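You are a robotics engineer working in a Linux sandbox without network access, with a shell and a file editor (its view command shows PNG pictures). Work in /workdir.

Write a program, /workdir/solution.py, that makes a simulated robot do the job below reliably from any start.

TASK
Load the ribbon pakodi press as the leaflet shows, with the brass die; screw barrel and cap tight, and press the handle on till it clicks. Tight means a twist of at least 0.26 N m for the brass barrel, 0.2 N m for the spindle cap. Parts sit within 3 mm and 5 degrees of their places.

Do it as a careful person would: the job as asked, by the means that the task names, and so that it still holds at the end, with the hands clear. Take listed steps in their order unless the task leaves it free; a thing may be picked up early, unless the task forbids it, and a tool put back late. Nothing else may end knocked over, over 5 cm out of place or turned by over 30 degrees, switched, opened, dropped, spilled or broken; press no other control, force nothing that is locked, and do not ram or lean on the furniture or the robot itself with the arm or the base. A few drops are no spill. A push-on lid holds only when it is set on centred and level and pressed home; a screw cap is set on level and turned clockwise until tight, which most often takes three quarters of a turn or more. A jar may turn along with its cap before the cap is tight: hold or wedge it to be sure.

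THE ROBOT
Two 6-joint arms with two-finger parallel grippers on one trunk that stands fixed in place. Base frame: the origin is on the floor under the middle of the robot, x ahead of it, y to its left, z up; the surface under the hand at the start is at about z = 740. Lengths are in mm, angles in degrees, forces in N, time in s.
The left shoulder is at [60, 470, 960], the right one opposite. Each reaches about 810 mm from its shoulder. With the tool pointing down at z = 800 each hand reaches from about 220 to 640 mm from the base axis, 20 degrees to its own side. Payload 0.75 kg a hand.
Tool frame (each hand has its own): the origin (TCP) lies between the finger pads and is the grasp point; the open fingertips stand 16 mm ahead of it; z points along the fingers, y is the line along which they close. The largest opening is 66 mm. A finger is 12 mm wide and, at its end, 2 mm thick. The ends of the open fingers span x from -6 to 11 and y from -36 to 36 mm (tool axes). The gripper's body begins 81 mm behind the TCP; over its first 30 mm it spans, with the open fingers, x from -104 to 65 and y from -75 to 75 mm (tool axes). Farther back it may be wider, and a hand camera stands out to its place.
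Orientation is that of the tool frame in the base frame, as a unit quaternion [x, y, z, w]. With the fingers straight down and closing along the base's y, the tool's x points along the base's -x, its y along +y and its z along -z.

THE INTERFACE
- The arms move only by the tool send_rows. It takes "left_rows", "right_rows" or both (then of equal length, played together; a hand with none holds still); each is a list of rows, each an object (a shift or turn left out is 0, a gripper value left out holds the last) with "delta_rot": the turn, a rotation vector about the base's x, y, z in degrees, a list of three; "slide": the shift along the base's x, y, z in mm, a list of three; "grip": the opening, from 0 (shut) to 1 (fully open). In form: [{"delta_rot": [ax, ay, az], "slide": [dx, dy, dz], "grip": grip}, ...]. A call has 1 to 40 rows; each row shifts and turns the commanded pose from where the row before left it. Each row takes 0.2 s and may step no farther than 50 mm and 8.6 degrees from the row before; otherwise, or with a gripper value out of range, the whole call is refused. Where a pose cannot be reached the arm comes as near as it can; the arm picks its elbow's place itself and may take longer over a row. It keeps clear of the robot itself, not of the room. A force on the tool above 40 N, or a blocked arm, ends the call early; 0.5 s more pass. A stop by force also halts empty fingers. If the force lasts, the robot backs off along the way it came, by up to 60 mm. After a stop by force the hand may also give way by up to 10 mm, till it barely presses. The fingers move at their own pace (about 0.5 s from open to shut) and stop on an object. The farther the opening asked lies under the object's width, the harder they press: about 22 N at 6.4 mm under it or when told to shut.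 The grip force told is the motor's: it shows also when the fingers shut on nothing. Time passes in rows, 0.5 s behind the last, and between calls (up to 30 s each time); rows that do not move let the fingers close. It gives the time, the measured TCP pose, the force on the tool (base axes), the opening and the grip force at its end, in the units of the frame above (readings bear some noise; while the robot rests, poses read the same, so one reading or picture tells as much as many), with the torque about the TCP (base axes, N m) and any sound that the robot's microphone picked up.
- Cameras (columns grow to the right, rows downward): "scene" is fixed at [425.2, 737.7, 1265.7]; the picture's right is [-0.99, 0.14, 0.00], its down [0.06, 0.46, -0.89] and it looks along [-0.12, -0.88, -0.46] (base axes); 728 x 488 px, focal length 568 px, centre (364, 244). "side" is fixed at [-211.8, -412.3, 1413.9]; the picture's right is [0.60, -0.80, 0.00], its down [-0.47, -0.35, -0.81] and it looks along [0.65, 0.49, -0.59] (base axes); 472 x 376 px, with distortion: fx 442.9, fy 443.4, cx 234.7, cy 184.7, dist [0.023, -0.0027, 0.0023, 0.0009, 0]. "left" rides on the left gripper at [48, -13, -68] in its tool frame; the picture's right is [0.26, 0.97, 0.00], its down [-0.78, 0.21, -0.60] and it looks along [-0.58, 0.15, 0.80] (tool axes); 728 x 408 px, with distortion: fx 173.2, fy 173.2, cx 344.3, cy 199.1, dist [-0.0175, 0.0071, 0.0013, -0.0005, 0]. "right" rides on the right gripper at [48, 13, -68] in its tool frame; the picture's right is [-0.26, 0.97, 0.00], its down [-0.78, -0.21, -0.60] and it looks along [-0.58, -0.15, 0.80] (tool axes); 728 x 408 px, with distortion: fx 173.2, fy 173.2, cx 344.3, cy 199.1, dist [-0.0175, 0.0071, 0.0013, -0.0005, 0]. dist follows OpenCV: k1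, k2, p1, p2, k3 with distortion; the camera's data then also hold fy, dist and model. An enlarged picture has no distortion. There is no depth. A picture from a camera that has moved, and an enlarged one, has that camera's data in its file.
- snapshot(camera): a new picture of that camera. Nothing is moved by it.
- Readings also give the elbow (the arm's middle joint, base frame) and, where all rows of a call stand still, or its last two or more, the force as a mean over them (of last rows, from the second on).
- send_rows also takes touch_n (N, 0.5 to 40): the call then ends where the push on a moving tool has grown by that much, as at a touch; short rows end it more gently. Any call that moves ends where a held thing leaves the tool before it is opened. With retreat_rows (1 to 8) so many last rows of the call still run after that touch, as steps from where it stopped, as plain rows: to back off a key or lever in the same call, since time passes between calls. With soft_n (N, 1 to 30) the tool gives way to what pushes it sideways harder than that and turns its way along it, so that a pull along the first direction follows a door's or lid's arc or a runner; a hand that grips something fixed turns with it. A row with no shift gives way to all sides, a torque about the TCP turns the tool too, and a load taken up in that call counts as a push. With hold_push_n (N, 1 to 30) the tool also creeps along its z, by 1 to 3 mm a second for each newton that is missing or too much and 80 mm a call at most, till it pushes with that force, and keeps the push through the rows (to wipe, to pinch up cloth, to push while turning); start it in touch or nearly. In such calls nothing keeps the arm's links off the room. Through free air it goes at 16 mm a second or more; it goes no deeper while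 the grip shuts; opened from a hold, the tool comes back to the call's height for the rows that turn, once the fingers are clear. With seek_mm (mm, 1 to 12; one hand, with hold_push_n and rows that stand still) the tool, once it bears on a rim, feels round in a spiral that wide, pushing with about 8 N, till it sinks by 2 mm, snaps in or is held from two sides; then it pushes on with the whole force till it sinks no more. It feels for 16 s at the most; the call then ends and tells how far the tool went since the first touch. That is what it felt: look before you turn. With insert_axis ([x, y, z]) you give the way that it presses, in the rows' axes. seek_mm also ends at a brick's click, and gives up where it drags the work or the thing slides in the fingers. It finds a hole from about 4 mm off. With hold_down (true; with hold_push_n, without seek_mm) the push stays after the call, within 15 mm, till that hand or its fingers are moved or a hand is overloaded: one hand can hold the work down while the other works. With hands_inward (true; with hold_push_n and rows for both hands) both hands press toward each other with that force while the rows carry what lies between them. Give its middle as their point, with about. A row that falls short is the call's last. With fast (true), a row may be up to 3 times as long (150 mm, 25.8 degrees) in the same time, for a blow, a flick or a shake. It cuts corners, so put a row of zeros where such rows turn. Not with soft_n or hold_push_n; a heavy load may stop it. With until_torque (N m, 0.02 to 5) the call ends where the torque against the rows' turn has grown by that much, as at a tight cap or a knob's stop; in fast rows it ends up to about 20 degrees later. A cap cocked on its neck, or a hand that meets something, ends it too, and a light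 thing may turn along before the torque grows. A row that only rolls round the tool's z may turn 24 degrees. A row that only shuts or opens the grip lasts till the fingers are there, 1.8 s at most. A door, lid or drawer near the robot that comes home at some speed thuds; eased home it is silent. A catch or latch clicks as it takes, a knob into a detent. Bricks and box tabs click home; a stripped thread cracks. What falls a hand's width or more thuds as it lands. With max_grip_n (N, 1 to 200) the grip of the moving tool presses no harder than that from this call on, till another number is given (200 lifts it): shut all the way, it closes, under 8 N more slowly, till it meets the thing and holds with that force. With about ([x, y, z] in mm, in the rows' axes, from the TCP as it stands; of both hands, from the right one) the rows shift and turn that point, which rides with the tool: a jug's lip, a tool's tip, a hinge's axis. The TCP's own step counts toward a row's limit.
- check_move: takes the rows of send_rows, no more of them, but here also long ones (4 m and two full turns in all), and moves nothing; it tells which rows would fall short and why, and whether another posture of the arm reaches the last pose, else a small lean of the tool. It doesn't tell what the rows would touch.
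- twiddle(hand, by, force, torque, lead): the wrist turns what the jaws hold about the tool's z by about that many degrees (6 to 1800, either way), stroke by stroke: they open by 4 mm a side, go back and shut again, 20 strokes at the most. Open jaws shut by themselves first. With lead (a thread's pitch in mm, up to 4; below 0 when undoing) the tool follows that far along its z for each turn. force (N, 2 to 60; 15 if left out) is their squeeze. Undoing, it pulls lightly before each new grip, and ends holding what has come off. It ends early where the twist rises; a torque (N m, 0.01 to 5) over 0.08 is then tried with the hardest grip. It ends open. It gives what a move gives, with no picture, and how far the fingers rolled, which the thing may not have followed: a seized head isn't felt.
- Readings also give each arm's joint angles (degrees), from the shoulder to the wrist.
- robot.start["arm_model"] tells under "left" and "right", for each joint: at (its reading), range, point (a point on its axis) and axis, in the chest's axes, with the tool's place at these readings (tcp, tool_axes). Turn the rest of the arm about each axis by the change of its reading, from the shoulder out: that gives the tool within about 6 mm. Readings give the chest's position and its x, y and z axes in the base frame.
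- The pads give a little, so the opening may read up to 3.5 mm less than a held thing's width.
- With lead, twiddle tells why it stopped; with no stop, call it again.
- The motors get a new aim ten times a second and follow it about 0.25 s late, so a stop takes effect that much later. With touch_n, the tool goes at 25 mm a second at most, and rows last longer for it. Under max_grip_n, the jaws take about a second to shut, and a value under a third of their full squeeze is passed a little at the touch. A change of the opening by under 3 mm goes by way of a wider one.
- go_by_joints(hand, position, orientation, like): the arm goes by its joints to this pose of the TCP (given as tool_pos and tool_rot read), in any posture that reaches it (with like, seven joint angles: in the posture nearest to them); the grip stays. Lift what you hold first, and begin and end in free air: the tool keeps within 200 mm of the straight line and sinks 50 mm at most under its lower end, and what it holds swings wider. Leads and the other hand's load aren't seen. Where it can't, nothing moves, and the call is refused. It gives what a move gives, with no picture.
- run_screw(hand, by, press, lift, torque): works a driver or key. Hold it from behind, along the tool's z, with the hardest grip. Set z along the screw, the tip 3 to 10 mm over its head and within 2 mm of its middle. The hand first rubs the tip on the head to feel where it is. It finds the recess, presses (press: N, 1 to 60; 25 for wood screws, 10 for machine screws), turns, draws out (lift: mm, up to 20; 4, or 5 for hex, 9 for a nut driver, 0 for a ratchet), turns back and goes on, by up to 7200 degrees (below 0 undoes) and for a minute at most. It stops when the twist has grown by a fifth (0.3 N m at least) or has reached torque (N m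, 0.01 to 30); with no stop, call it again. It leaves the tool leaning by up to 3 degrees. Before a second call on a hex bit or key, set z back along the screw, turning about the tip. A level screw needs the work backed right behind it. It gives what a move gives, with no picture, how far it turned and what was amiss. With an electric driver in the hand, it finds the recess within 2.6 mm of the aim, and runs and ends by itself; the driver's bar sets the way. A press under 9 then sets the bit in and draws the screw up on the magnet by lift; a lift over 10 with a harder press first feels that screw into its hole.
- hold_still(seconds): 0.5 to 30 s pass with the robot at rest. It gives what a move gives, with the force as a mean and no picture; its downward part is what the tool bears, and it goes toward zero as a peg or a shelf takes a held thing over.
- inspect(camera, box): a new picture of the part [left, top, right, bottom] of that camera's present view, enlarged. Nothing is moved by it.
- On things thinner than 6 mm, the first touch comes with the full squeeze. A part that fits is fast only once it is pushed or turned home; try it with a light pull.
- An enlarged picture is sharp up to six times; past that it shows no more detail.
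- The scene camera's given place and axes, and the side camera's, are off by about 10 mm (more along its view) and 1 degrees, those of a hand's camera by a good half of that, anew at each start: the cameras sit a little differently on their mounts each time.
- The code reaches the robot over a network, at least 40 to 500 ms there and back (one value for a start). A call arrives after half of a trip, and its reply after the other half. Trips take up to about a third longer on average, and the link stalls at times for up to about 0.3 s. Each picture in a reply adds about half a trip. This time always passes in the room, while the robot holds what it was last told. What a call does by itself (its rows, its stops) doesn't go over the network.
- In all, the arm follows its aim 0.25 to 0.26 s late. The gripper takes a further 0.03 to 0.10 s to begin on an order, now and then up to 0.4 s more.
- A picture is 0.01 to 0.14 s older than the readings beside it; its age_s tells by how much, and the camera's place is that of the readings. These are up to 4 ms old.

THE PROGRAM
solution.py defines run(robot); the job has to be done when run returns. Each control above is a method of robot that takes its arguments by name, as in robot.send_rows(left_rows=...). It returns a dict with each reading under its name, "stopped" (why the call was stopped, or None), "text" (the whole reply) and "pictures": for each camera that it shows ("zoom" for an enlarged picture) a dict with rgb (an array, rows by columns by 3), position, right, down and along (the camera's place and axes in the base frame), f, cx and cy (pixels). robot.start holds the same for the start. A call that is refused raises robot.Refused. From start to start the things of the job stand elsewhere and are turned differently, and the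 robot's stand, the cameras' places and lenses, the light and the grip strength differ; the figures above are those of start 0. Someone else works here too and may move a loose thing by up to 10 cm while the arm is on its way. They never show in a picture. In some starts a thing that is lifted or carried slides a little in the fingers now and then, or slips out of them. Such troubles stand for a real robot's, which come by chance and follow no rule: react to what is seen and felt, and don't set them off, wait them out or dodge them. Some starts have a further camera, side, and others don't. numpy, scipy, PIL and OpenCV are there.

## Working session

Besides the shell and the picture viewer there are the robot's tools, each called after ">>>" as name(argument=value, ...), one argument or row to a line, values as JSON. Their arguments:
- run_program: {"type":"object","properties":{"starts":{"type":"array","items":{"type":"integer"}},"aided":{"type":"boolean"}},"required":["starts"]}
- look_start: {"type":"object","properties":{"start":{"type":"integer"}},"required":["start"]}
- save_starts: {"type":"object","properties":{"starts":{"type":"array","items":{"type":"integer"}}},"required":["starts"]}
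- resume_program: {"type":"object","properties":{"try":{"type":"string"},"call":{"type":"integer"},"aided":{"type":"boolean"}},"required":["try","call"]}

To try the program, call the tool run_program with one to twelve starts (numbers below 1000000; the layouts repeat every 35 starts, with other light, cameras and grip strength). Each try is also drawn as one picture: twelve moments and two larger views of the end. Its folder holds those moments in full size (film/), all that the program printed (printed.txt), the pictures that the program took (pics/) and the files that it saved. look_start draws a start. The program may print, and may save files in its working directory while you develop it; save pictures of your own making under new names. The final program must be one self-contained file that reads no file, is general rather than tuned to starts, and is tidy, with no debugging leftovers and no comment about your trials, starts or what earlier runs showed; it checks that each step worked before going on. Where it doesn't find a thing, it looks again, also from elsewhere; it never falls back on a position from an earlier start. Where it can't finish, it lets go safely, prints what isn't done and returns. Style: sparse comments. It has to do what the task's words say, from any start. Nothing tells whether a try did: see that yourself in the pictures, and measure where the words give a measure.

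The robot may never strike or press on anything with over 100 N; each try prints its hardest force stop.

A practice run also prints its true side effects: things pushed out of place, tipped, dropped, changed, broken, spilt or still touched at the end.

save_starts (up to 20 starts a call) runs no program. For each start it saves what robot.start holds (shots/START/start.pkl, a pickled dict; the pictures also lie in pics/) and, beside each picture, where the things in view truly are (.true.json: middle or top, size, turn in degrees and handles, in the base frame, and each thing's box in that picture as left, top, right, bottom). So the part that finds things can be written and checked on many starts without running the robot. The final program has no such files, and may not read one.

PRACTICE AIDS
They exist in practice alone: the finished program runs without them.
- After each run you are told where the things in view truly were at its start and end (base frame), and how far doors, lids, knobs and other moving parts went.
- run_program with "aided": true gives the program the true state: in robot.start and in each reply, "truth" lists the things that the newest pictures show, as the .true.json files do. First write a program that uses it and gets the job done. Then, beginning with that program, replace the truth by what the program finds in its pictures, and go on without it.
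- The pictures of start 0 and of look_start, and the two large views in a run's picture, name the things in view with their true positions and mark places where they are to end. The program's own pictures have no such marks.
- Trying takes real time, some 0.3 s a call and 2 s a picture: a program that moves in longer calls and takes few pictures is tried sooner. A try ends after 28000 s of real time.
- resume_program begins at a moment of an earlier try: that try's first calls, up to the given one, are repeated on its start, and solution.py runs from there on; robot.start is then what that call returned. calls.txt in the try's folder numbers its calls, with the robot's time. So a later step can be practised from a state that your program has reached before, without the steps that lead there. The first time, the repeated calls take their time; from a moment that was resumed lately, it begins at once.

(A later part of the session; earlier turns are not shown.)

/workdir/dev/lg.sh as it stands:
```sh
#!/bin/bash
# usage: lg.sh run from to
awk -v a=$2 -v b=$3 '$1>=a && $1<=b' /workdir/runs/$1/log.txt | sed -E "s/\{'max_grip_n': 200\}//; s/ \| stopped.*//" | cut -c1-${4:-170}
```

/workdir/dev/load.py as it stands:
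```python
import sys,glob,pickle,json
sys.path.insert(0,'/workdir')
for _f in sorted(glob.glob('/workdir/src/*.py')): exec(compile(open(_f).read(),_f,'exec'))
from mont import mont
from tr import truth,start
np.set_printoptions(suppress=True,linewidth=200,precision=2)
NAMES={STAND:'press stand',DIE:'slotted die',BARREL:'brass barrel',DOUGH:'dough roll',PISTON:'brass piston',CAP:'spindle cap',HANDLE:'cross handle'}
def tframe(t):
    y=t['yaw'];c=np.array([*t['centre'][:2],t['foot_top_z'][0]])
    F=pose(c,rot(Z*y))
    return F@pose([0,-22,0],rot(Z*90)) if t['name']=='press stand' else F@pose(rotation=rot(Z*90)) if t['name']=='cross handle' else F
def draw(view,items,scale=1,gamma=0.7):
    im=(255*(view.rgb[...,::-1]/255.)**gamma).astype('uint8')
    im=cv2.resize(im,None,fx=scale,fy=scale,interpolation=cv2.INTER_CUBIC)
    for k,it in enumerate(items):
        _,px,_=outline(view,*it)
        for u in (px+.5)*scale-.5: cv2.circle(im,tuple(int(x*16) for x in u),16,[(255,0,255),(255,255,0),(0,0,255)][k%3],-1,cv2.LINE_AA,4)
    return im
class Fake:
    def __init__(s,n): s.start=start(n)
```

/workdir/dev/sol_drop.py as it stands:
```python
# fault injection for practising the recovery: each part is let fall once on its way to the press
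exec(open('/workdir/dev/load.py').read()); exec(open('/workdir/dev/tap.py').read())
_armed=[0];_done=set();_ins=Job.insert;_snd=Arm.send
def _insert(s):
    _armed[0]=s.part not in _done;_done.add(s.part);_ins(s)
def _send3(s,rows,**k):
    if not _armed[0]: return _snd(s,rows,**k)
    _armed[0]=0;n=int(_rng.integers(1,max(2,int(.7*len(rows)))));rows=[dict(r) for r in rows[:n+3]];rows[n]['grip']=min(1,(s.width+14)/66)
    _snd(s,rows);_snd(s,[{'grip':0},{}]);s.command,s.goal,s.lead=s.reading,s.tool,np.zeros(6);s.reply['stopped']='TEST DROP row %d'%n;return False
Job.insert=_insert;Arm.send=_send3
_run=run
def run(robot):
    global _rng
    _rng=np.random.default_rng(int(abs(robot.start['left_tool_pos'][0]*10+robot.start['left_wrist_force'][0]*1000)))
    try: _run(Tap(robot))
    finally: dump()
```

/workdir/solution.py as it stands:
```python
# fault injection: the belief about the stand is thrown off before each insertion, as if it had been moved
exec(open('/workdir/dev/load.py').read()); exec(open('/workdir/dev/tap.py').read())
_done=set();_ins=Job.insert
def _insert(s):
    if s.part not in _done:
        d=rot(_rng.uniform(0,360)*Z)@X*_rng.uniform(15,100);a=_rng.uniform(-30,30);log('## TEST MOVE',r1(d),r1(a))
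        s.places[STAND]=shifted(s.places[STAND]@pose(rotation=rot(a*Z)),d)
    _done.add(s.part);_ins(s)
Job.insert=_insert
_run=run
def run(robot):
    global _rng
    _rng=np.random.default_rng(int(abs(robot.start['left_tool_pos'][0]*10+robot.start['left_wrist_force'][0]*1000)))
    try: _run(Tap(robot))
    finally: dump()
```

```bash
cd /workdir; dev/lg.sh 033_start145 121 134 140; for r in runs/032* runs/033*; do awk '/## insert/{getline; printf "%s,%s,%s  ", $12,$13,$14}' $r/log.txt; echo; done
```

```text
121 l t180 n32 p 506.4 -36.3 891.1 az -19.4 err -1.6 -1.4 -0.4 / 0.6 0.3 -0.0 F -1 1 1 M 0.08 0.13 0.07 w 47.2 33.1 
122 l t182 n2 p 509.4 -33.6 875.5 az -19.2 err 1.4 1.2 -1.0 / 0.4 0.4 0.2 F 1 -2 0 M 0.07 0.07 0.07 w 47.2 33.3 
123 fit brass die 0.71 at 513.6 -34.8 862.3 d -0.1 0.0 -0.1 tilt 1.0 1.0 yaw 110.6
124 fit Lathed 0.53 at 513.7 -20.6 743.4 d 1.3 15.6 4.0 tilt 0.7 -0.3 yaw 110.8
125 l t185 n3 p 509.6 -19.3 875.2 az -18.9 err 0.9 1.1 0.7 / 0.2 0.0 0.3 F 7 -10 -3 M 0.08 0.13 0.11 w 47.2 32.7 
126 fit brass die 0.72 at 514.0 -20.6 862.0 d -0.0 0.0 -0.0 tilt 0.3 0.1 yaw 111.0
127 fit Lathed 0.52 at 513.3 -20.0 740.8 d 0.1 1.7 -2.6 tilt 0.6 -0.2 yaw 111.1
128 fit brass die 0.71 at 514.0 -20.6 862.0 d 0.0 0.0 0.0 tilt 0.3 0.0 yaw 111.0
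129 fit Lathed 0.51 at 513.2 -20.2 740.4 d 0.3 0.9 -0.4 tilt 0.5 -0.2 yaw 111.4
130 l t189 n3 p 508.9 -19.9 864.7 az -18.5 err 0.5 -0.2 2.6 / -0.4 -0.2 0.3 F 0 -1 2 M -0.01 0.05 0.06 w 47.2 33.0 
131 l t190 n2 p 507.9 -19.6 861.8 az -18.7 err -0.5 0.2 -0.3 / 0.0 -0.2 0.1 F -0 0 1 M 0.09 0.09 0.10 w 47.2 33.2 
132 fit brass die 0.69 at 512.4 -20.9 848.7 d -0.0 -0.0 0.0 tilt 0.3 -0.2 yaw 111.1
133 fit Lathed 0.52 at 513.6 -20.4 741.7 d 0.7 0.7 1.3 tilt 0.5 -0.4 yaw 111.3
133 ## insert [] -> None 
134 l t193 n2 p 504.4 -22.6 860.5 az -19.6 err -3.5 -3.0 -1.3 / 0.1 -0.2 -0.7 F -2 2 1 M 0.05 -0.08 -0.02 w 58.0 0.0 
-1.0,-0.8,-1.2  -0.5,-0.3,0.3  0.0,-0.2,-0.0  -0.2,-0.2,-0.2  -0.1,-0.1,0.2  ,,  
-0.4,-0.1,0.0  -0.2,0.0,0.3  0.3,-0.0,0.5  0.0,0.1,0.2  -0.2,-0.1,0.2  ,,  
0.7,0.1,1.2  0.0,0.1,0.1  -0.3,-0.0,-0.1  -0.8,0.6,-0.9  0.0,0.0,0.0  -0.1,-0.3,0.0  
-0.1,-0.2,2.5  -0.5,-0.4,-0.0  0.4,-0.6,1.3  0.3,-0.3,-1.6  -0.1,-0.1,-0.1  ,,  
-0.4,-0.6,0.2  -0.2,-0.0,0.1  -0.1,0.0,-0.3  0.1,-0.0,0.0  -0.3,-0.1,0.1  -0.1,-0.0,0.1  
0.2,-0.2,1.3  -0.3,0.0,0.2  0.2,-0.1,0.4  -0.7,-0.2,-0.4  -0.6,0.0,0.4  -0.3,-0.1,0.1  
0.2,-0.7,1.3  -0.2,0.1,-0.0  -0.0,-0.3,0.1  0.5,-0.7,0.0  -0.2,0.1,0.0  ,,  
0.1,-1.0,1.8  -0.1,-0.1,-0.1  -0.4,-0.0,0.6  0.1,0.5,-0.7  -0.3,-0.1,0.0  -0.1,-0.1,-0.1  
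0.8,-0.0,0.1  -0.0,0.3,-0.0  -0.0,0.1,-0.4  0.1,0.1,0.4  -0.2,-0.0,-0.0  -0.1,0.1,-0.0  
-3.5,-3.0,-1.3  -0.2,0.1,-0.1  -1.8,-2.4,0.7  -0.3,-0.4,-0.2  -0.3,0.3,0.2  ,,  
-1.5,-0.7,1.7  -0.1,0.0,-0.0  0.8,-1.0,0.7  -0.4,-0.2,-0.2  -0.2,-0.1,0.2  0.0,-0.1,0.1  
```

```bash
cd /workdir; cp dev/sol_drop.py solution.py; df -h /workdir | tail -1
```

```text
/dev/vda        252G   13G   69G  16% /
```

>>> run_program(
  starts=[186,187,143,150],
  aided=true,
)

```text
start 186: the program ran to its end; ended at 2787 s after 2708 calls; force stops 0; side effects: press cap on the floor; press cap was dropped, not set down; press barrel was dropped, not set down; press dough was dropped, not set down; picture: runs/034_start186/film.png
truly, at the start (base frame, mm): press stand middle [428.0, -103.0, 791.0], turned -153.0 degrees; slotted die middle [339.0, 213.0, 768.0], turned -70.0 degrees; dough roll middle [622.0, 279.0, 773.0], turned 94.0 degrees; brass piston middle [344.0, -451.0, 753.0], turned -92.0 degrees; brass barrel middle [568.0, 82.0, 785.0], turned 32.0 degrees; spindle cap middle [309.0, -330.0, 792.0], turned 2.0 degrees; cross handle middle [474.0, -334.0, 753.0], turned 158.0 degrees; dal tin middle [620.0, 750.0, 763.0], turned -90.0 degrees; sev die middle [368.0, 132.0, 768.0], turned -70.0 degrees; empty tin middle [660.0, 610.0, 763.0], turned -90.0 degrees
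truly, at the end (base frame, mm): press stand middle [426.0, -103.0, 791.0], turned -155.0 degrees; dough roll middle [418.0, -83.0, 865.0], turned 91.0 degrees; brass piston middle [417.0, -82.0, 911.0], turned -173.0 degrees; brass barrel middle [417.0, -83.0, 877.0], turned 17.0 degrees; spindle cap middle [494.0, -75.0, 53.0], turned -58.0 degrees; cross handle middle [474.0, -334.0, 753.0], turned 158.0 degrees; steel saucer middle [548.0, 348.0, 746.0], turned -153.0 degrees; die rest middle [355.0, 172.0, 753.0], turned -70.0 degrees; sev die middle [370.0, 131.0, 768.0], turned -70.0 degrees; empty tin middle [660.0, 610.0, 763.0], turned -90.0 degrees
Fitting the brass die: the left arm was stopped: TEST DROP row 6.
Fitting the barrel: the left arm was stopped: TEST DROP row 4.
Fitting the dough roll: the left arm was stopped: TEST DROP row 4.
Fitting the piston: the right arm was stopped: TEST DROP row 3.
Fitting the spindle cap: the right arm was stopped: TEST DROP row 24.
Fitting the spindle cap: the spindle cap was not found.
Fitting the spindle cap: the spindle cap was not found.
Fitting the spindle cap: the spindle cap was not found.
Fitting the spindle cap: the spindle cap was not found.
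Fitting the spindle cap: the spindle cap was not found.
Gave up: the spindle cap could not be fitted.
Not fitted: spindle cap, handle.

start 187: the program ran to its end; ended at 2085 s after 2411 calls; force stops 0; side effects: press cap was dropped, not set down; press piston was dropped, not set down; press handle was dropped, not set down; press dough was dropped, not set down; press die was dropped, not set down; press barrel was dropped, not set down; picture: runs/034_start187/film.png
truly, at the start (base frame, mm): press stand middle [501.0, -43.0, 791.0], turned -17.0 degrees; slotted die middle [367.0, 217.0, 768.0], turned -104.0 degrees; dough roll middle [493.0, 106.0, 773.0], turned 69.0 degrees; brass piston middle [632.0, -224.0, 753.0], turned 64.0 degrees; brass barrel middle [635.0, 402.0, 785.0], turned -79.0 degrees; spindle cap middle [488.0, -234.0, 792.0], turned -107.0 degrees; cross handle middle [372.0, -275.0, 753.0], turned 127.0 degrees; sev die middle [346.0, 134.0, 768.0], turned -104.0 degrees; die rest middle [356.0, 175.0, 753.0], turned -104.0 degrees; steel saucer middle [520.0, 310.0, 746.0], turned -90.0 degrees
truly, at the end (base frame, mm): press stand middle [501.0, -44.0, 791.0], turned -17.0 degrees; slotted die middle [495.0, -64.0, 830.0], turned 169.0 degrees; dough roll middle [498.0, -65.0, 865.0], turned -56.0 degrees; brass piston middle [496.0, -65.0, 911.0], turned 91.0 degrees; brass barrel middle [495.0, -65.0, 877.0], turned 180.0 degrees; spindle cap middle [495.0, -65.0, 962.0], turned 7.0 degrees; cross handle middle [495.0, -65.0, 1013.0], turned -17.0 degrees; steel saucer middle [386.0, 326.0, 746.0], turned 175.0 degrees; die rest middle [356.0, 175.0, 753.0], turned -104.0 degrees; sev die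 middle [346.0, 134.0, 768.0], turned -104.0 degrees
Fitting the brass die: the left arm was stopped: TEST DROP row 11.
Fitting the barrel: the left arm was stopped: TEST DROP row 12.
Fitting the barrel: the left arm was stopped: stopped in row 7 (left hand): the held thing left the tool; the commanded pose is now the measured one.
Fitting the dough roll: the left arm was stopped: TEST DROP row 9.
Fitting the piston: the right arm was stopped: TEST DROP row 10.
Fitting the spindle cap: the right arm was stopped: TEST DROP row 4.
Fitting the handle: the right arm was stopped: stopped in row 7 (right hand): the held thing left the tool; the commanded pose is now the measured one.
Fitting the handle: the right arm was stopped: TEST DROP row 11.
The press is loaded.

start 143: the program ran to its end; ended at 1533 s after 1737 calls; force stops 0; side effects: press piston was dropped, not set down; press cap was dropped, not set down; press die was dropped, not set down; picture: runs/034_start143/film.png
truly, at the start (base frame, mm): press stand middle [276.0, -37.0, 791.0], turned 153.0 degrees; slotted die middle [236.0, 292.0, 768.0], turned -88.0 degrees; dough roll middle [348.0, 139.0, 773.0], turned -62.0 degrees; brass piston middle [429.0, -213.0, 753.0], turned -15.0 degrees; brass barrel middle [450.0, 184.0, 785.0], turned 100.0 degrees; spindle cap middle [315.0, -279.0, 792.0], turned -108.0 degrees; cross handle middle [459.0, -35.0, 753.0], turned -146.0 degrees; sev die middle [239.0, 206.0, 768.0], turned -88.0 degrees; die rest middle [238.0, 249.0, 753.0], turned -88.0 degrees; steel saucer middle [420.0, 310.0, 746.0], turned -90.0 degrees; leaflet middle [645.0, 36.0, 873.0], turned -88.0 degrees
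truly, at the end (base frame, mm): press stand middle [278.0, -35.0, 791.0], turned 154.0 degrees; slotted die middle [289.0, -15.0, 830.0], turned 36.0 degrees; dough roll middle [289.0, -14.0, 865.0], turned -57.0 degrees; brass piston middle [288.0, -15.0, 911.0], turned 128.0 degrees; brass barrel middle [288.0, -15.0, 877.0], turned 55.0 degrees; spindle cap middle [288.0, -15.0, 962.0], turned -66.0 degrees; cross handle middle [288.0, -15.0, 1013.0], turned -145.0 degrees; steel saucer middle [420.0, 310.0, 746.0], turned -90.0 degrees; die rest middle [231.0, 254.0, 753.0], turned -87.0 degrees; sev die middle [234.0, 210.0, 768.0], turned -87.0 degrees
Fitting the brass die: the left arm was stopped: TEST DROP row 9.
Fitting the barrel: the left arm was stopped: TEST DROP row 1.
Fitting the dough roll: the left arm was stopped: TEST DROP row 3.
Fitting the piston: the right arm was stopped: TEST DROP row 9.
Fitting the spindle cap: the right arm was stopped: TEST DROP row 15.
Fitting the handle: the right arm was stopped: TEST DROP row 4.
The press is loaded.

start 150: the program ran to its end; ended at 1735 s after 1498 calls; force stops 0; side effects: press cap was dropped, not set down; press dough was dropped, not set down; press die was dropped, not set down; press piston was dropped, not set down; press handle was dropped, not set down; press barrel was dropped, not set down; picture: runs/034_start150/film.png
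truly, at the start (base frame, mm): press stand middle [444.0, -91.0, 791.0], turned 4.0 degrees; slotted die middle [329.0, 293.0, 768.0], turned -95.0 degrees; dough roll middle [364.0, 424.0, 773.0], turned 82.0 degrees; brass piston middle [296.0, -30.0, 753.0], turned 149.0 degrees; brass barrel middle [366.0, 61.0, 785.0], turned -31.0 degrees; spindle cap middle [447.0, -312.0, 792.0], turned -123.0 degrees; cross handle middle [295.0, -290.0, 753.0], turned -41.0 degrees; sev die middle [322.0, 207.0, 768.0], turned -95.0 degrees; die rest middle [325.0, 250.0, 753.0], turned -95.0 degrees; steel saucer middle [470.0, 310.0, 746.0], turned -90.0 degrees
truly, at the end (base frame, mm): press stand middle [444.0, -90.0, 791.0], turned 4.0 degrees; slotted die middle [445.0, -112.0, 830.0], turned -174.0 degrees; dough roll middle [445.0, -111.0, 865.0], turned -15.0 degrees; brass piston middle [445.0, -112.0, 911.0], turned 25.0 degrees; brass barrel middle [446.0, -112.0, 877.0], turned -146.0 degrees; spindle cap middle [446.0, -112.0, 962.0], turned -95.0 degrees; cross handle middle [446.0, -112.0, 1013.0], turned -177.0 degrees; steel saucer middle [470.0, 310.0, 746.0], turned -90.0 degrees; die rest middle [325.0, 250.0, 753.0], turned -95.0 degrees; sev die middle [322.0, 207.0, 768.0], turned -95.0 degrees
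Fitting the brass die: the left arm was stopped: TEST DROP row 15.
Fitting the barrel: the right arm was stopped: TEST DROP row 5.
Fitting the dough roll: the left arm was stopped: TEST DROP row 9.
Fitting the piston: the piston is not seen in the hand.
Fitting the piston: the right arm was stopped: stopped in row 7 (right hand): the held thing left the tool; the commanded pose is now the measured one.
Fitting the piston: the right arm was stopped: TEST DROP row 6.
Fitting the spindle cap: the right arm was stopped: TEST DROP row 5.
Fitting the handle: the right arm was stopped: TEST DROP row 8.
The press is loaded.
```

```bash
cd /workdir; ls -la src; cat src/*.py > solution.py; wc -l solution.py; python3 -m py_compile solution.py && echo ok; python3 -m pyflakes solution.py 2>&1 | head; grep -n "open(\|pickle\|truth\|imwrite\|\.save\|print(" solution.py
```

```text
total 112
drwxr-xr-x  2 agent agent  4096 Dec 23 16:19 .
drwxr-xr-x 10 agent agent  4096 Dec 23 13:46 ..
-rw-r--r--  1 agent agent  2348 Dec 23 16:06 10_base.py
-rw-r--r--  1 agent agent  4889 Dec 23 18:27 20_shape.py
-rw-r--r--  1 agent agent  4373 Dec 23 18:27 25_parts.py
-rw-r--r--  1 agent agent  4707 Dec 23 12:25 30_view.py
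-rw-r--r--  1 agent agent  3752 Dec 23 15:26 40_fit.py
-rw-r--r--  1 agent agent  2743 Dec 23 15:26 50_kin.py
-rw-r--r--  1 agent agent  9739 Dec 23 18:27 60_arm.py
-rw-r--r--  1 agent agent  6133 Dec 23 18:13 65_find.py
-rw-r--r--  1 agent agent  5990 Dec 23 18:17 70_plan.py
-rw-r--r--  1 agent agent 13402 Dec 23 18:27 80_bench.py
-rw-r--r--  1 agent agent 18490 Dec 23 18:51 85_job.py
-rw-r--r--  1 agent agent   468 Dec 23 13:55 90_run.py
1569 solution.py
ok
python3.13: No module named pyflakes
626:    def open(self, width):
669:            self.open(width)
1192:                print(f"Getting ready: {trouble}.")
1244:        arm.open(hold.width + WIDE)
1250:            arm.open(hold.width + NARROW)
1268:        arm.open(max(self.hold.width, arm.width) + NARROW)
1462:            arm.open(OPENING)
1546:                print(f"Fitting the {part.name}: {trouble}.")
1567:            print(f"Gave up: {trouble}.")
1569:    print(f"Not fitted: {', '.join(missing)}." if missing else "The press is loaded.")
```

```bash
cd /workdir; sed -n 1,520p solution.py
```

```text
"""Loads the ribbon pakodi press: die, barrel, dough, piston, spindle cap, handle.

The parts are found by fitting their known shapes to the hand cameras' pictures, and every
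grasp and insertion is steered by such fits. Lengths are in mm, angles in degrees.
"""
from contextlib import suppress
from dataclasses import dataclass

import cv2
import numpy as np
from scipy.ndimage import distance_transform_edt, grey_closing
from scipy.optimize import least_squares
from scipy.spatial import ConvexHull
from scipy.spatial.transform import Rotation

X, Y, Z = np.eye(3)
HANDS = ("left", "right")
OPENING = 66.0
TABLE = 740.0
LEVEL = 7.0  # a part that is seen to tilt less than this stands upright


class Trouble(Exception):
    """A step did not work out."""


# ---------------------------------------------------------------- geometry

def norm(v):
    return np.linalg.norm(v, axis=-1)


def unit(v):
    v = np.asarray(v, float)
    return v / np.maximum(norm(v), 1e-9)[..., None]


def rot(vector):
    return Rotation.from_rotvec(vector, degrees=True).as_matrix()


def rotvec(matrix):
    return Rotation.from_matrix(matrix[..., :3, :3]).as_rotvec(degrees=True)


def pose(position=(0, 0, 0), rotation=np.eye(3)):
    frame = np.tile(np.eye(4), (*np.shape(position)[:-1], 1, 1))
    frame[..., :3, :3], frame[..., :3, 3] = rotation, position
    return frame


def inv(frame):
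    return np.linalg.inv(frame)


def apply(frame, points):
    return points @ frame[:3, :3].T + frame[:3, 3]


def shifted(frame, shift):
    return pose(shift) @ frame


def turned(frame, vector, about):
    rotation = rot(vector)
    return pose(about - rotation @ about, rotation) @ frame


def swing(a, b):
    """The shortest turn that takes direction a to direction b."""
    cross = np.cross(a, b)
    return unit(cross) * np.degrees(np.arctan2(norm(cross), np.dot(a, b)))


def tilt_of(frame):
    return np.degrees(np.arctan2(norm(frame[:2, 2]), frame[2, 2]))


def righted(frame, height, limit=20):
    """The frame set upright about its point at that height, unless it is tilted past the limit."""
    return turned(frame, swing(frame[:3, 2], Z) * (tilt_of(frame) < limit), apply(frame, height * Z))


def heading(v):
    return np.degrees(np.arctan2(v[1], v[0]))


def wrap(angle, period=360.0):
    return (angle + period / 2) % period - period / 2


# ---------------------------------------------------------------- shapes

class Lathed:
    """A solid of turned pieces, each (origin, axis, profile of (radius, height) points)."""

    def __init__(self, *pieces, spacing=2.5):
        self.given, self.pieces = pieces, []
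        points, tangents = [], []
        for origin, axis, profile, *smooth in pieces:
            frame = pose(origin, rot(swing(Z, unit(axis))))
            profile = np.array(profile, float)
            self.pieces.append((frame, profile))
            for r, z in () if smooth else np.unique(profile[profile[:, 0] > 0], axis=0):
                a = np.linspace(0, 2 * np.pi, 4 * int(1.6 * r / spacing + 3), endpoint=False)
                points.append(apply(frame, np.c_[r * np.cos(a), r * np.sin(a), z + 0 * a]))
                tangents.append(np.c_[-np.sin(a), np.cos(a), 0 * a] @ frame[:3, :3].T)
        self.spacing = spacing
        self.points, self.tangents = np.vstack(points), np.vstack(tangents)
        self.middle = self.points[:, 2].mean() * Z

    def edges(self, eye):
        """Points and directions of the creases and outlines that show from eye."""
        points, tangents = [self.points], [self.tangents]
        for frame, profile in self.pieces:
            e = (eye - frame[:3, 3]) @ frame[:3, :3]
            for (r0, z0), (r1, z1) in zip(profile, profile[1:]):
                count = int(abs(z1 - z0) / self.spacing * 1.5)
                if count < 1:
                    continue
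                cosine = (r0 + (r1 - r0) * (e[2] - z0) / (z1 - z0)) / max(norm(e[:2]), 1e-6)
                for side in (-1, 1) if abs(cosine) < 1 else ():
                    a = np.arctan2(e[1], e[0]) + side * np.arccos(cosine)
                    ends = apply(frame, np.array([[r * np.cos(a), r * np.sin(a), z] for r, z in ((r0, z0), (r1, z1))]))
                    points.append(ends[0] + np.outer((np.arange(count) + 0.5) / count, ends[1] - ends[0]))
                    tangents.append(np.tile(unit(ends[1] - ends[0]), (count, 1)))
        points, tangents = np.vstack(points), np.vstack(tangents)
        shown = ~self.hides(eye, points)
        return points[shown], tangents[shown]

    def hides(self, eye, points):
        """Which of the points lie behind this solid, seen from eye."""
        hidden = np.zeros(len(points), bool)
        last = 1 - 0.3 / norm(points - eye)[:, None]
        for frame, profile in self.pieces:
            e = (eye - frame[:3, 3]) @ frame[:3, :3]
            d = (points - eye) @ frame[:3, :3]
            (r0, z0), (dr, dz) = profile[:-1].T, np.diff(profile, axis=0).T
            dz = np.where(dz == 0, 1e-3, dz)
            r_eye, r_rate = r0 + dr / dz * (e[2] - z0), dr / dz * d[:, 2:]
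            a = (d[:, :2] ** 2).sum(1)[:, None] - r_rate ** 2
            b = (d[:, :2] @ e[:2])[:, None] - r_eye * r_rate
            square = b * b - a * (e[:2] @ e[:2] - r_eye ** 2)
            root = np.sqrt(np.abs(square))
            for t in ((-b - root) / (a + 1e-12), (-b + root) / (a + 1e-12)):
                along = (e[2] + t * d[:, 2:] - z0) / dz
                hidden |= ((square > 0) & (t > 0) & (t < last) & (along >= 0) & (along <= 1)).any(1)
        return hidden


class Hull:
    """A convex solid."""

    def __init__(self, corners):
        self.planes = ConvexHull(corners).equations

    def hides(self, eye, points):
        rate = (points - eye) @ self.planes[:, :3].T
        t = -(self.planes @ np.r_[eye, 1]) / (rate + 1e-12)
        return np.where(rate < 0, t, 0).max(1, initial=0) < np.where(rate > 0, t, 1).min(1, initial=1)


class Fingers:
    """The two fingers at an opening, in the tool frame: the edges that the hand's camera sees."""

    SLOPES = np.array([[0.199, 0.438, -1], [0.196, 0.099, -1], [-0.36, 0.099, -1]])
    middle = np.zeros(3)

    def __init__(self, width):
        lines, self.hulls, self.width = [], [], width
        for side in (1, -1):
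            inner = np.array([8.5, side * width / 2, 16])
            outer, far = inner + 2 * side * Y, inner - 9.9 * X
            up_outer, up_inner, up_far = self.SLOPES * (1, side, 1)
            lines += [(outer, outer + 40 * up_outer, 36), (outer, inner, 3), (inner, far, 14),
                      (far, far + 50 * up_far, 40), (inner + 24 * up_inner, inner + 50 * up_inner, 16)]
            corners = [outer, inner, far, outer + 70 * up_outer, inner + 70 * up_inner, far + 70 * up_far]
            self.hulls.append(Hull([c + 0.6 * d for c in corners for d in (X, -X, Y, -Y, Z)]))
        self.points = np.vstack([a + np.outer((np.arange(n) + 0.5) / n, b - a) for a, b, n in lines])
        self.tangents = np.vstack([np.tile(unit(b - a), (n, 1)) for a, b, n in lines])

    def edges(self, eye):
        return self.points, self.tangents

    def hides(self, eye, points):
        return np.any([hull.hides(eye, points) for hull in self.hulls], 0)


# ---------------------------------------------------------------- the press

@dataclass
class Tumble:
    """How a part may lie on the table, and where it is gripped to be moved there or stood up."""
    tilts: tuple          # turns about its y at which it rests; negative ones look like one of the others
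    tip: float            # from how far off it falls into such a rest
    width: float
    centres: tuple
    axis: tuple = (0, 0, 1)


@dataclass(eq=False)
class Part:
    """A part's frame has its origin in the middle of its underside."""
    name: str
    shape: Lathed
    bulk: list            # upright cylinders (x, y, radius, top) that hold it
    tumble: Tumble = None
    waist: float = 0      # height at which it is gripped to be fitted
    width: float = 0      # its width there
    pad: float = 0        # how far ahead of the TCP the fingers meet it
    mouth: float = 0      # height over the stand's feet of the rim or tip that it goes onto
    seat: float = 0       # height over the stand's feet of its underside when it is home
    dip: float = 0        # how far below the mouth it is let go
    twist: float = 0      # N m that count as tight
    reach: float = 700    # how far out a shoulder is strong enough to lift it

    @property
    def height(self):
        return self.shape.points[:, 2].max()

    def lowest(self, frame):
        return apply(frame, self.shape.points)[:, 2].min()


def upright(*profile):
    return (0, 0, 0), Z, profile


def tube(a, b, radius):
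    return a, b - a, [(0, 0), (radius, 0), (radius, norm(b - a)), (0, norm(b - a))], "smooth"


LEGS = [rot(Z * angle) @ X for angle in (0, 120, 240)]
STAND = Part(
    "stand",
    Lathed(upright((18.4, 80), (35.9, 80), (35.9, 102), (27.35, 102), (25.35, 100), (25.35, 88),
                   (18.4, 88), (18.4, 80)),
           *(tube(37 * leg + 84 * Z, 64 * leg + 74.1 * Z, 7.25) for leg in LEGS),
           *(tube(71.7 * leg + 66 * Z, 88 * leg + 12 * Z, 7.25) for leg in LEGS),
           *((88 * leg, Z, [(0, 0), (13.9, 0), (14.7, 1.15), (9.2, 15.25), (0, 15.25)]) for leg in LEGS), spacing=3),
    [(0, 0, 36, 102)] + [(*(out * leg[:2]), radius, top) for leg in LEGS
                         for out, radius, top in ((46, 10, 90), (64, 12, 82), (76, 12, 60), (88, 15, 25))])
DIE = Part(
    "brass die",
    Lathed(upright((0, 0), (24, 0), (24.5, 0.5), (24.5, 3.3), (23.95, 4), (0, 4)), spacing=2),
    [(0, 0, 25, 4), (0, 0, 55, -12)], Tumble((0,), 15, 49, ((0, 0, 2),)),
    waist=2, width=49, pad=11.5, mouth=102, seat=88, dip=-6.5)
BARREL = Part(
    "barrel",
    Lathed(upright((22.15, 0), (24, 0), (25, 1), (25, 10.7), (25, 67.6), (28, 67.6), (28, 72.8), (25, 72.8),
                   (25, 89.6), (23.9, 90), (22.15, 90), (22.15, 0))),
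    [(0, 0, 28, 90)], Tumble((0, 88, 180), 12, 50, ((0, 0, 47),)),
    waist=70.2, width=56, pad=9.5, mouth=102, seat=92, dip=4, twist=0.26, reach=587)
DOUGH = Part(
    "dough roll",
    Lathed(upright((0, 0), (14.8, 0), (18.8, 4), (18.8, 62), (14.8, 66), (0, 66))),
    [(0, 0, 19, 66)], Tumble((0, 90, -180), 10, 37.6, ((0, 0, 33),)),
    waist=56, width=37.6, pad=10, mouth=182, seat=92, dip=42)
PISTON = Part(
    "piston",
    Lathed(upright((0, 0), (20.5, 0), (21.5, 1), (21.5, 7), (20.5, 8), (7, 8), (7, 25), (6, 26), (0, 26)), spacing=2),
    [(0, 0, 22, 26)], Tumble((0, 129, 180), 40, 43, ((0, 0, 4),)),
    waist=19.5, width=14, pad=10, mouth=182, seat=158, dip=15)
CAP = Part(
    "spindle cap",
    Lathed(upright((0, 0), (29.45, 0), (29.45, 20.3), (27.05, 24.8), (10.73, 24.8), (10.73, 36.8), (4.91, 36.8),
                   (4.91, 91.7), (3.86, 91.7), (3.86, 103.8), (2.66, 105), (0, 105))),
    [(0, 0, 30, 25), (0, 0, 11, 105)], Tumble((0, 107), 25, 58.9, ((0, 0, 13),)),
    waist=12, width=58.9, pad=10, mouth=182, seat=170, dip=6, twist=0.2, reach=610)
HANDLE = Part(
    "handle",
    Lathed(upright((0, 0), (12, 0), (12, 24), (10, 26), (0, 26)),
           ((0, 0, 19), Y, [(0, -54), (4.9, -54), (6.82, -50.5), (6.82, -24), (5, -20), (4, -20),
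                            (4, 20), (5, 20), (6.82, 24), (6.82, 50.5), (4.9, 54), (0, 54)]), spacing=2),
    [(0, y, 12, 26) for y in (-44, -22, 0, 22, 44)],
    Tumble((0, 90, 180, -90), 22, 13.6, ((0, -31, 19), (0, 31, 19)), Y),
    waist=13, width=24, pad=10, mouth=275, seat=260, dip=11)
ORDER = (DIE, BARREL, DOUGH, PISTON, CAP, HANDLE)


# ---------------------------------------------------------------- pictures

class View:
    """A picture, with its camera's frame (x right, y down, z ahead)."""

    BORDER = 64

    def __init__(self, picture, frame):
        self.rgb, self.frame = np.asarray(picture["rgb"]), frame
        self.eye = frame[:3, 3]
        self.f = np.array([picture["f"], picture.get("fy", picture["f"])])
        self.centre = np.array([picture["cx"], picture["cy"]]) - 0.5
        self.dist = picture.get("dist")
        self.size = np.array(self.rgb.shape[1::-1])
        self.levels, self.maps = {}, {}

    def project(self, points):
        c = (points - self.eye) @ self.frame[:3, :3]
        xy = c[..., :2] / np.maximum(c[..., 2:], 1.0)
        if self.dist is not None:
            k1, k2, p1, p2, k3 = self.dist
            x, y = np.moveaxis(np.clip(xy, -4, 4), -1, 0)
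            r2 = x * x + y * y
            gain = 1 + r2 * (k1 + r2 * (k2 + r2 * k3))
            xy = np.stack([x * gain + 2 * p1 * x * y + p2 * (r2 + 2 * x * x),
                           y * gain + 2 * p2 * x * y + p1 * (r2 + 2 * y * y)], -1)
        return xy * self.f + self.centre

    def inside(self, pixels, margin=3):
        return ((pixels > margin) & (pixels < self.size - 1 - margin)).all(-1)

    def level(self, step):
        """The smoothed picture at 1/step of its size, its slopes, and the grain of these."""
        if step not in self.levels:
            image = self.rgb.astype(np.float32)
            if step > 1:
                image = cv2.resize(image, None, fx=1 / step, fy=1 / step, interpolation=cv2.INTER_AREA)
            image = cv2.GaussianBlur(image, (0, 0), 0.8)
            gx, gy = (cv2.Sobel(image, -1, i, 1 - i, scale=1 / 8) for i in (1, 0))
            self.levels[step] = image, gx, gy, np.median(norm(gx[::4, ::4]))
        return self.levels[step]

    def edge_maps(self, step):
        """For eight directions, how clearly an edge runs that way near each pixel."""
        if step not in self.maps:
            image, gx, gy, grain = self.level(step)
            xx, yy, xy = (gx * gx).sum(-1), (gy * gy).sum(-1), (gx * gy).sum(-1)
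            clear = np.maximum(np.sqrt(xx + yy) - 2 * grain, 0) / (2 + grain + 0.05 * image.mean(-1))
            angle = np.arctan2(2 * xy, xx - yy)
            maps = [clear / (1 + clear) * np.maximum(np.cos(angle - k * np.pi / 4), 0) ** 4 for k in range(8)]
            self.maps[step] = np.array([np.pad(cv2.blur(cv2.dilate(m, None), (3, 3)), self.BORDER, constant_values=0.15)
                                        for m in maps])
        return self.maps[step]

    def colours(self, points):
        """The logarithms of red, green and blue at the points."""
        u, v = np.moveaxis(np.clip(self.project(points), 0, self.size - 1).round().astype(int), -1, 0)
        return np.log(4 + self.level(1)[0][v, u])

    def crossings(self, pixels, normals, reach, step=1, keep=6):
        """Offsets and weights of the picture's edges along each normal."""
        image, gx, gy, grain = self.level(step)
        s = np.arange(-reach - 1, reach + 2)
        at = ((pixels[:, None] + 0.5) / step - 0.5 + s[:, None] * normals[:, None]).astype(np.float32)
        light, gx, gy = (cv2.remap(m, at, None, cv2.INTER_LINEAR, borderMode=cv2.BORDER_REPLICATE)
                         for m in (image, gx, gy))
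        nx, ny = normals.T.astype(np.float32)[:, :, None, None]
        across, along = norm(gx * nx + gy * ny), norm(gy * nx - gx * ny)[:, 1:-1]
        before, peak, after = across[:, :-2], across[:, 1:-1], across[:, 2:]
        clear = np.maximum(peak - 2.0 * along - grain, 0) / (0.4 + grain + 0.012 * light[:, 1:-1].mean(-1))
        weight = np.where((peak > before) & (peak >= after), clear / (1 + clear), 0)
        offset = s[1:-1] + np.clip(0.5 * (after - before) / np.maximum(2 * peak - before - after, 1e-6), -0.5, 0.5)
        best = np.argsort(-weight, axis=1)[:, :keep]
        return step * np.take_along_axis(offset, best, 1), np.take_along_axis(weight, best, 1)


def outline(view, shape, frame, screens=()):
    """The shape's edge points that show in the view: their places, pixels and normals."""
    points, tangents = shape.edges(apply(inv(frame), view.eye))
    points, tangents = apply(frame, points), tangents @ frame[:3, :3].T
    shown = view.inside(view.project(points))
    for screen, place in screens:
        back = inv(place)
        shown[shown] = ~screen.hides(apply(back, view.eye), apply(back, points[shown]))
    points, tangents = points[shown], tangents[shown]
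    pixels = view.project(points)
    run = unit(view.project(points + 0.05 * tangents) - pixels)
    return points, pixels, run[:, ::-1] * (-1, 1)


def direction_bins(normals):
    return np.round(np.arctan2(normals[..., 1], normals[..., 0]) * 8 / np.pi).astype(int) % 8


def rough_places(view, shape, guess, reach, screens, scale=1.0):
    """The two shifts of the guess across the view, within reach, where its outline matches best,
    each as (votes, frame). The guess is first moved to scale times its distance."""
    ray = apply(guess, shape.middle) - view.eye
    frame = shifted(guess, (scale - 1) * ray)
    points, pixels, normals = outline(view, shape, frame, screens)
    if len(points) < 20:
        return []
    pixel = max((points.mean(0) - view.eye) @ view.frame[:3, 2], 20) / view.f[0]
    step = 4 if pixel < 0.35 else 2
    reach = int(np.clip(reach / pixel / step, 2, View.BORDER - 1))
    maps, size = view.edge_maps(step), 2 * reach + 1
    thin = slice(None, None, len(pixels) // 200 + 1)
    corners = (pixels[thin] / step).astype(int) + View.BORDER - reach
    votes = np.mean([maps[k, v:v + size, u:u + size] for (u, v), k in zip(corners, direction_bins(normals[thin]))], 0)
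    found = []
    for _ in range(2):
        v, u = np.unravel_index(votes.argmax(), votes.shape)
        found.append((votes[v, u], shifted(frame, view.frame[:3, :2] @ (np.array([u, v]) - reach) * step * pixel)))
        votes[max(v - 4, 0):v + 5, max(u - 4, 0):u + 5] = 0
    return found


def best(pairs, count):
    return [frame for _, frame in sorted(pairs, key=lambda pair: -pair[0])[:count]]


def best_fit(fits):
    return max(fits, key=lambda pair: pair[1])


def refine(view, shape, frame, guess, spread, tilt, screens, widths):
    """Pulls the shape's edges onto the picture's; gives the frame and the share that matches."""
    stiffness = np.r_[spread * np.ones(3), tilt * np.ones(3)] ** -2
    score = 0.0
    for width in widths:
        points, pixels, normals = outline(view, shape, frame, screens)
        if len(points) < 20:
            return frame, 0.0
        step = 2 if width >= 3 else 1
        offsets, weights = view.crossings(pixels, normals, int(3.5 * width / step) + 2, step)
        middle = points.mean(0)
        motions = [*np.eye(3), *(np.cross(axis, points - middle) * np.pi / 180 for axis in np.eye(3))]
        slopes = np.array([((view.project(points + 0.01 * m) - pixels) * normals).sum(1) / 0.01 for m in motions]).T
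        away = np.r_[middle - apply(guess @ inv(frame), middle), rotvec(frame @ inv(guess))]
        change = np.zeros(6)
        for sigma in np.geomspace(width, 0.6 * width, 8):
            belief = weights * np.exp(-0.5 * ((offsets - (slopes @ change)[:, None]) / sigma) ** 2)
            score = belief.max(1).sum() / (len(points) + 10)
            belief *= 0.15 / sigma ** 2 / (0.3 + belief.sum(1, keepdims=True))
            change = np.linalg.solve((slopes.T * belief.sum(1)) @ slopes + np.diag(stiffness),
                                     slopes.T @ (belief * offsets).sum(1) - stiffness * away)
        frame = shifted(turned(frame, change[3:], middle), change[:3])
    return frame, score


def fit(view, shape, guess, spread, tilt, screens=()):
    """The frame near the guess (to about spread mm and tilt degrees) that suits the view best."""
    span = min(2 * spread / norm(apply(guess, shape.middle) - view.eye), 0.25)
    starts = [place for scale in 1 + np.linspace(-span, span, 2 * int(span / 0.05) + 3)
              for place in rough_places(view, shape, guess, 2.5 * spread, screens, scale)]
    tries = [refine(view, shape, guess, guess, spread, tilt, screens, (8, 4, 2.5))]
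    tries += [refine(view, shape, start, guess, spread, tilt, screens, (5, 3, 2.5)) for start in best(starts, 3)]
    frame = best_fit(tries)[0]
    return refine(view, shape, frame, guess, spread, tilt, screens, (2.5, 2, 1.6))


# ---------------------------------------------------------------- arms

class Linkage:
    """An arm's kinematics: waist, shoulder, elbow, forearm roll, wrist bend, tool roll."""

    AXES = (Z, Y, Y, Z, Y, Z)
    RANGE = ((-170, -90, 5, -172, 0, -172), (170, 80.5, 164, 172, 124, 172))

    def __init__(self, start, hand):
        model = start["arm_model"][hand]
        shoulder, elbow, wrist = np.array(model["point"])[[1, 3, 5]]
        self.shoulder = shoulder + start["chest position"]
        self.upper, self.fore, self.hand = norm(elbow - shoulder), norm(wrist - elbow), norm(model["tcp"] - wrist)

    def frames(self, joints):
        frames = [pose(self.shoulder)]
        turns = rot(np.array(self.AXES) * joints[:, None])
        for turn, length in zip(turns, (0, self.upper, self.fore, 0, 0, self.hand)):
            frames.append(frames[-1] @ pose(turn[:, 2] * length, turn))
        return frames

    def tool(self, joints):
        return self.frames(joints)[-1]

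    def jacobian(self, joints, point=None):
        """Shift of the point (the TCP by default) and turn of the tool for a degree of each joint."""
        frames = self.frames(joints)
        point = frames[-1][:3, 3] if point is None else point
        axes = np.array([f[:3, :3] @ a for f, a in zip(frames, self.AXES)])
        arms = point - np.array([f[:3, 3] for f in frames[:-1]])
        return np.c_[np.radians(np.cross(axes, arms)), axes].T

    def joints(self, tool):
        """The elbow-up posture for one tool frame or many; out of reach, the elbow reads 0."""
        x, y, z = np.moveaxis(tool[..., :3, 3] - self.hand * tool[..., :3, 2] - self.shoulder, -1, 0)
        cosine = (x * x + y * y + z * z - self.upper ** 2 - self.fore ** 2) / (2 * self.upper * self.fore)
        waist, elbow = np.arctan2(y, x), np.arccos(np.clip(cosine, -1, 1))
        shoulder = np.arctan2(np.hypot(x, y), z) - np.arctan2(self.fore * np.sin(elbow),
                                                              self.upper + self.fore * np.cos(elbow))
        forearm = Rotation.from_euler("ZY", np.stack([waist, shoulder + elbow], -1).reshape(-1, 2))
        m = forearm.inv().as_matrix().reshape(*x.shape, 3, 3) @ tool[..., :3, :3]
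        return np.degrees(np.stack([waist, shoulder, elbow, np.arctan2(m[..., 1, 2], m[..., 0, 2]),
                                    np.arccos(np.clip(m[..., 2, 2], -1, 1)),
                                    np.arctan2(m[..., 2, 1], -m[..., 2, 0])], -1))


def leaning(azimuth, lean):
    """Tool axes that point down and lean toward the azimuth, with the camera underneath."""
    return rot(np.multiply.outer(azimuth, Z)) @ rot(Y * (180 - lean))


def azimuth_of(frame):
    return wrap(heading(frame[:3, 1]) - 90)


def camera_frame(picture):
    u, _, vt = np.linalg.svd(np.column_stack([picture["right"], picture["down"], picture["along"]]))
    return pose(picture["position"], u @ vt)


def between(a, b, shift, turn):
    """Frames from a (left out) to b, at most shift mm and turn degrees apart."""
    way, twist = b[:3, 3] - a[:3, 3], rotvec(b @ inv(a))
    count = int(max(norm(way) / shift, norm(twist) / turn)) + 1
    return [pose(a[:3, 3] + t * way, rot(t * twist) @ a[:3, :3]) for t in np.arange(1, count + 1) / count]


class Arm:
    """One arm with its gripper and camera. Postures and frames are true ones: readings plus offsets."""

    def __init__(self, robot, hand):
        self.robot, self.hand, self.side = robot, hand, 1 if hand == "left" else -1
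        self.linkage = Linkage(robot.start, hand)
        self.offsets = np.zeros(6)
        self.lead = np.zeros(6)   # share of its friction by which each joint's aim runs ahead
        self.drift = np.zeros(3)
        self.heard = ""
        self.read(robot.start)
        self.command, self.goal = self.aim(self.joints), self.tool
```

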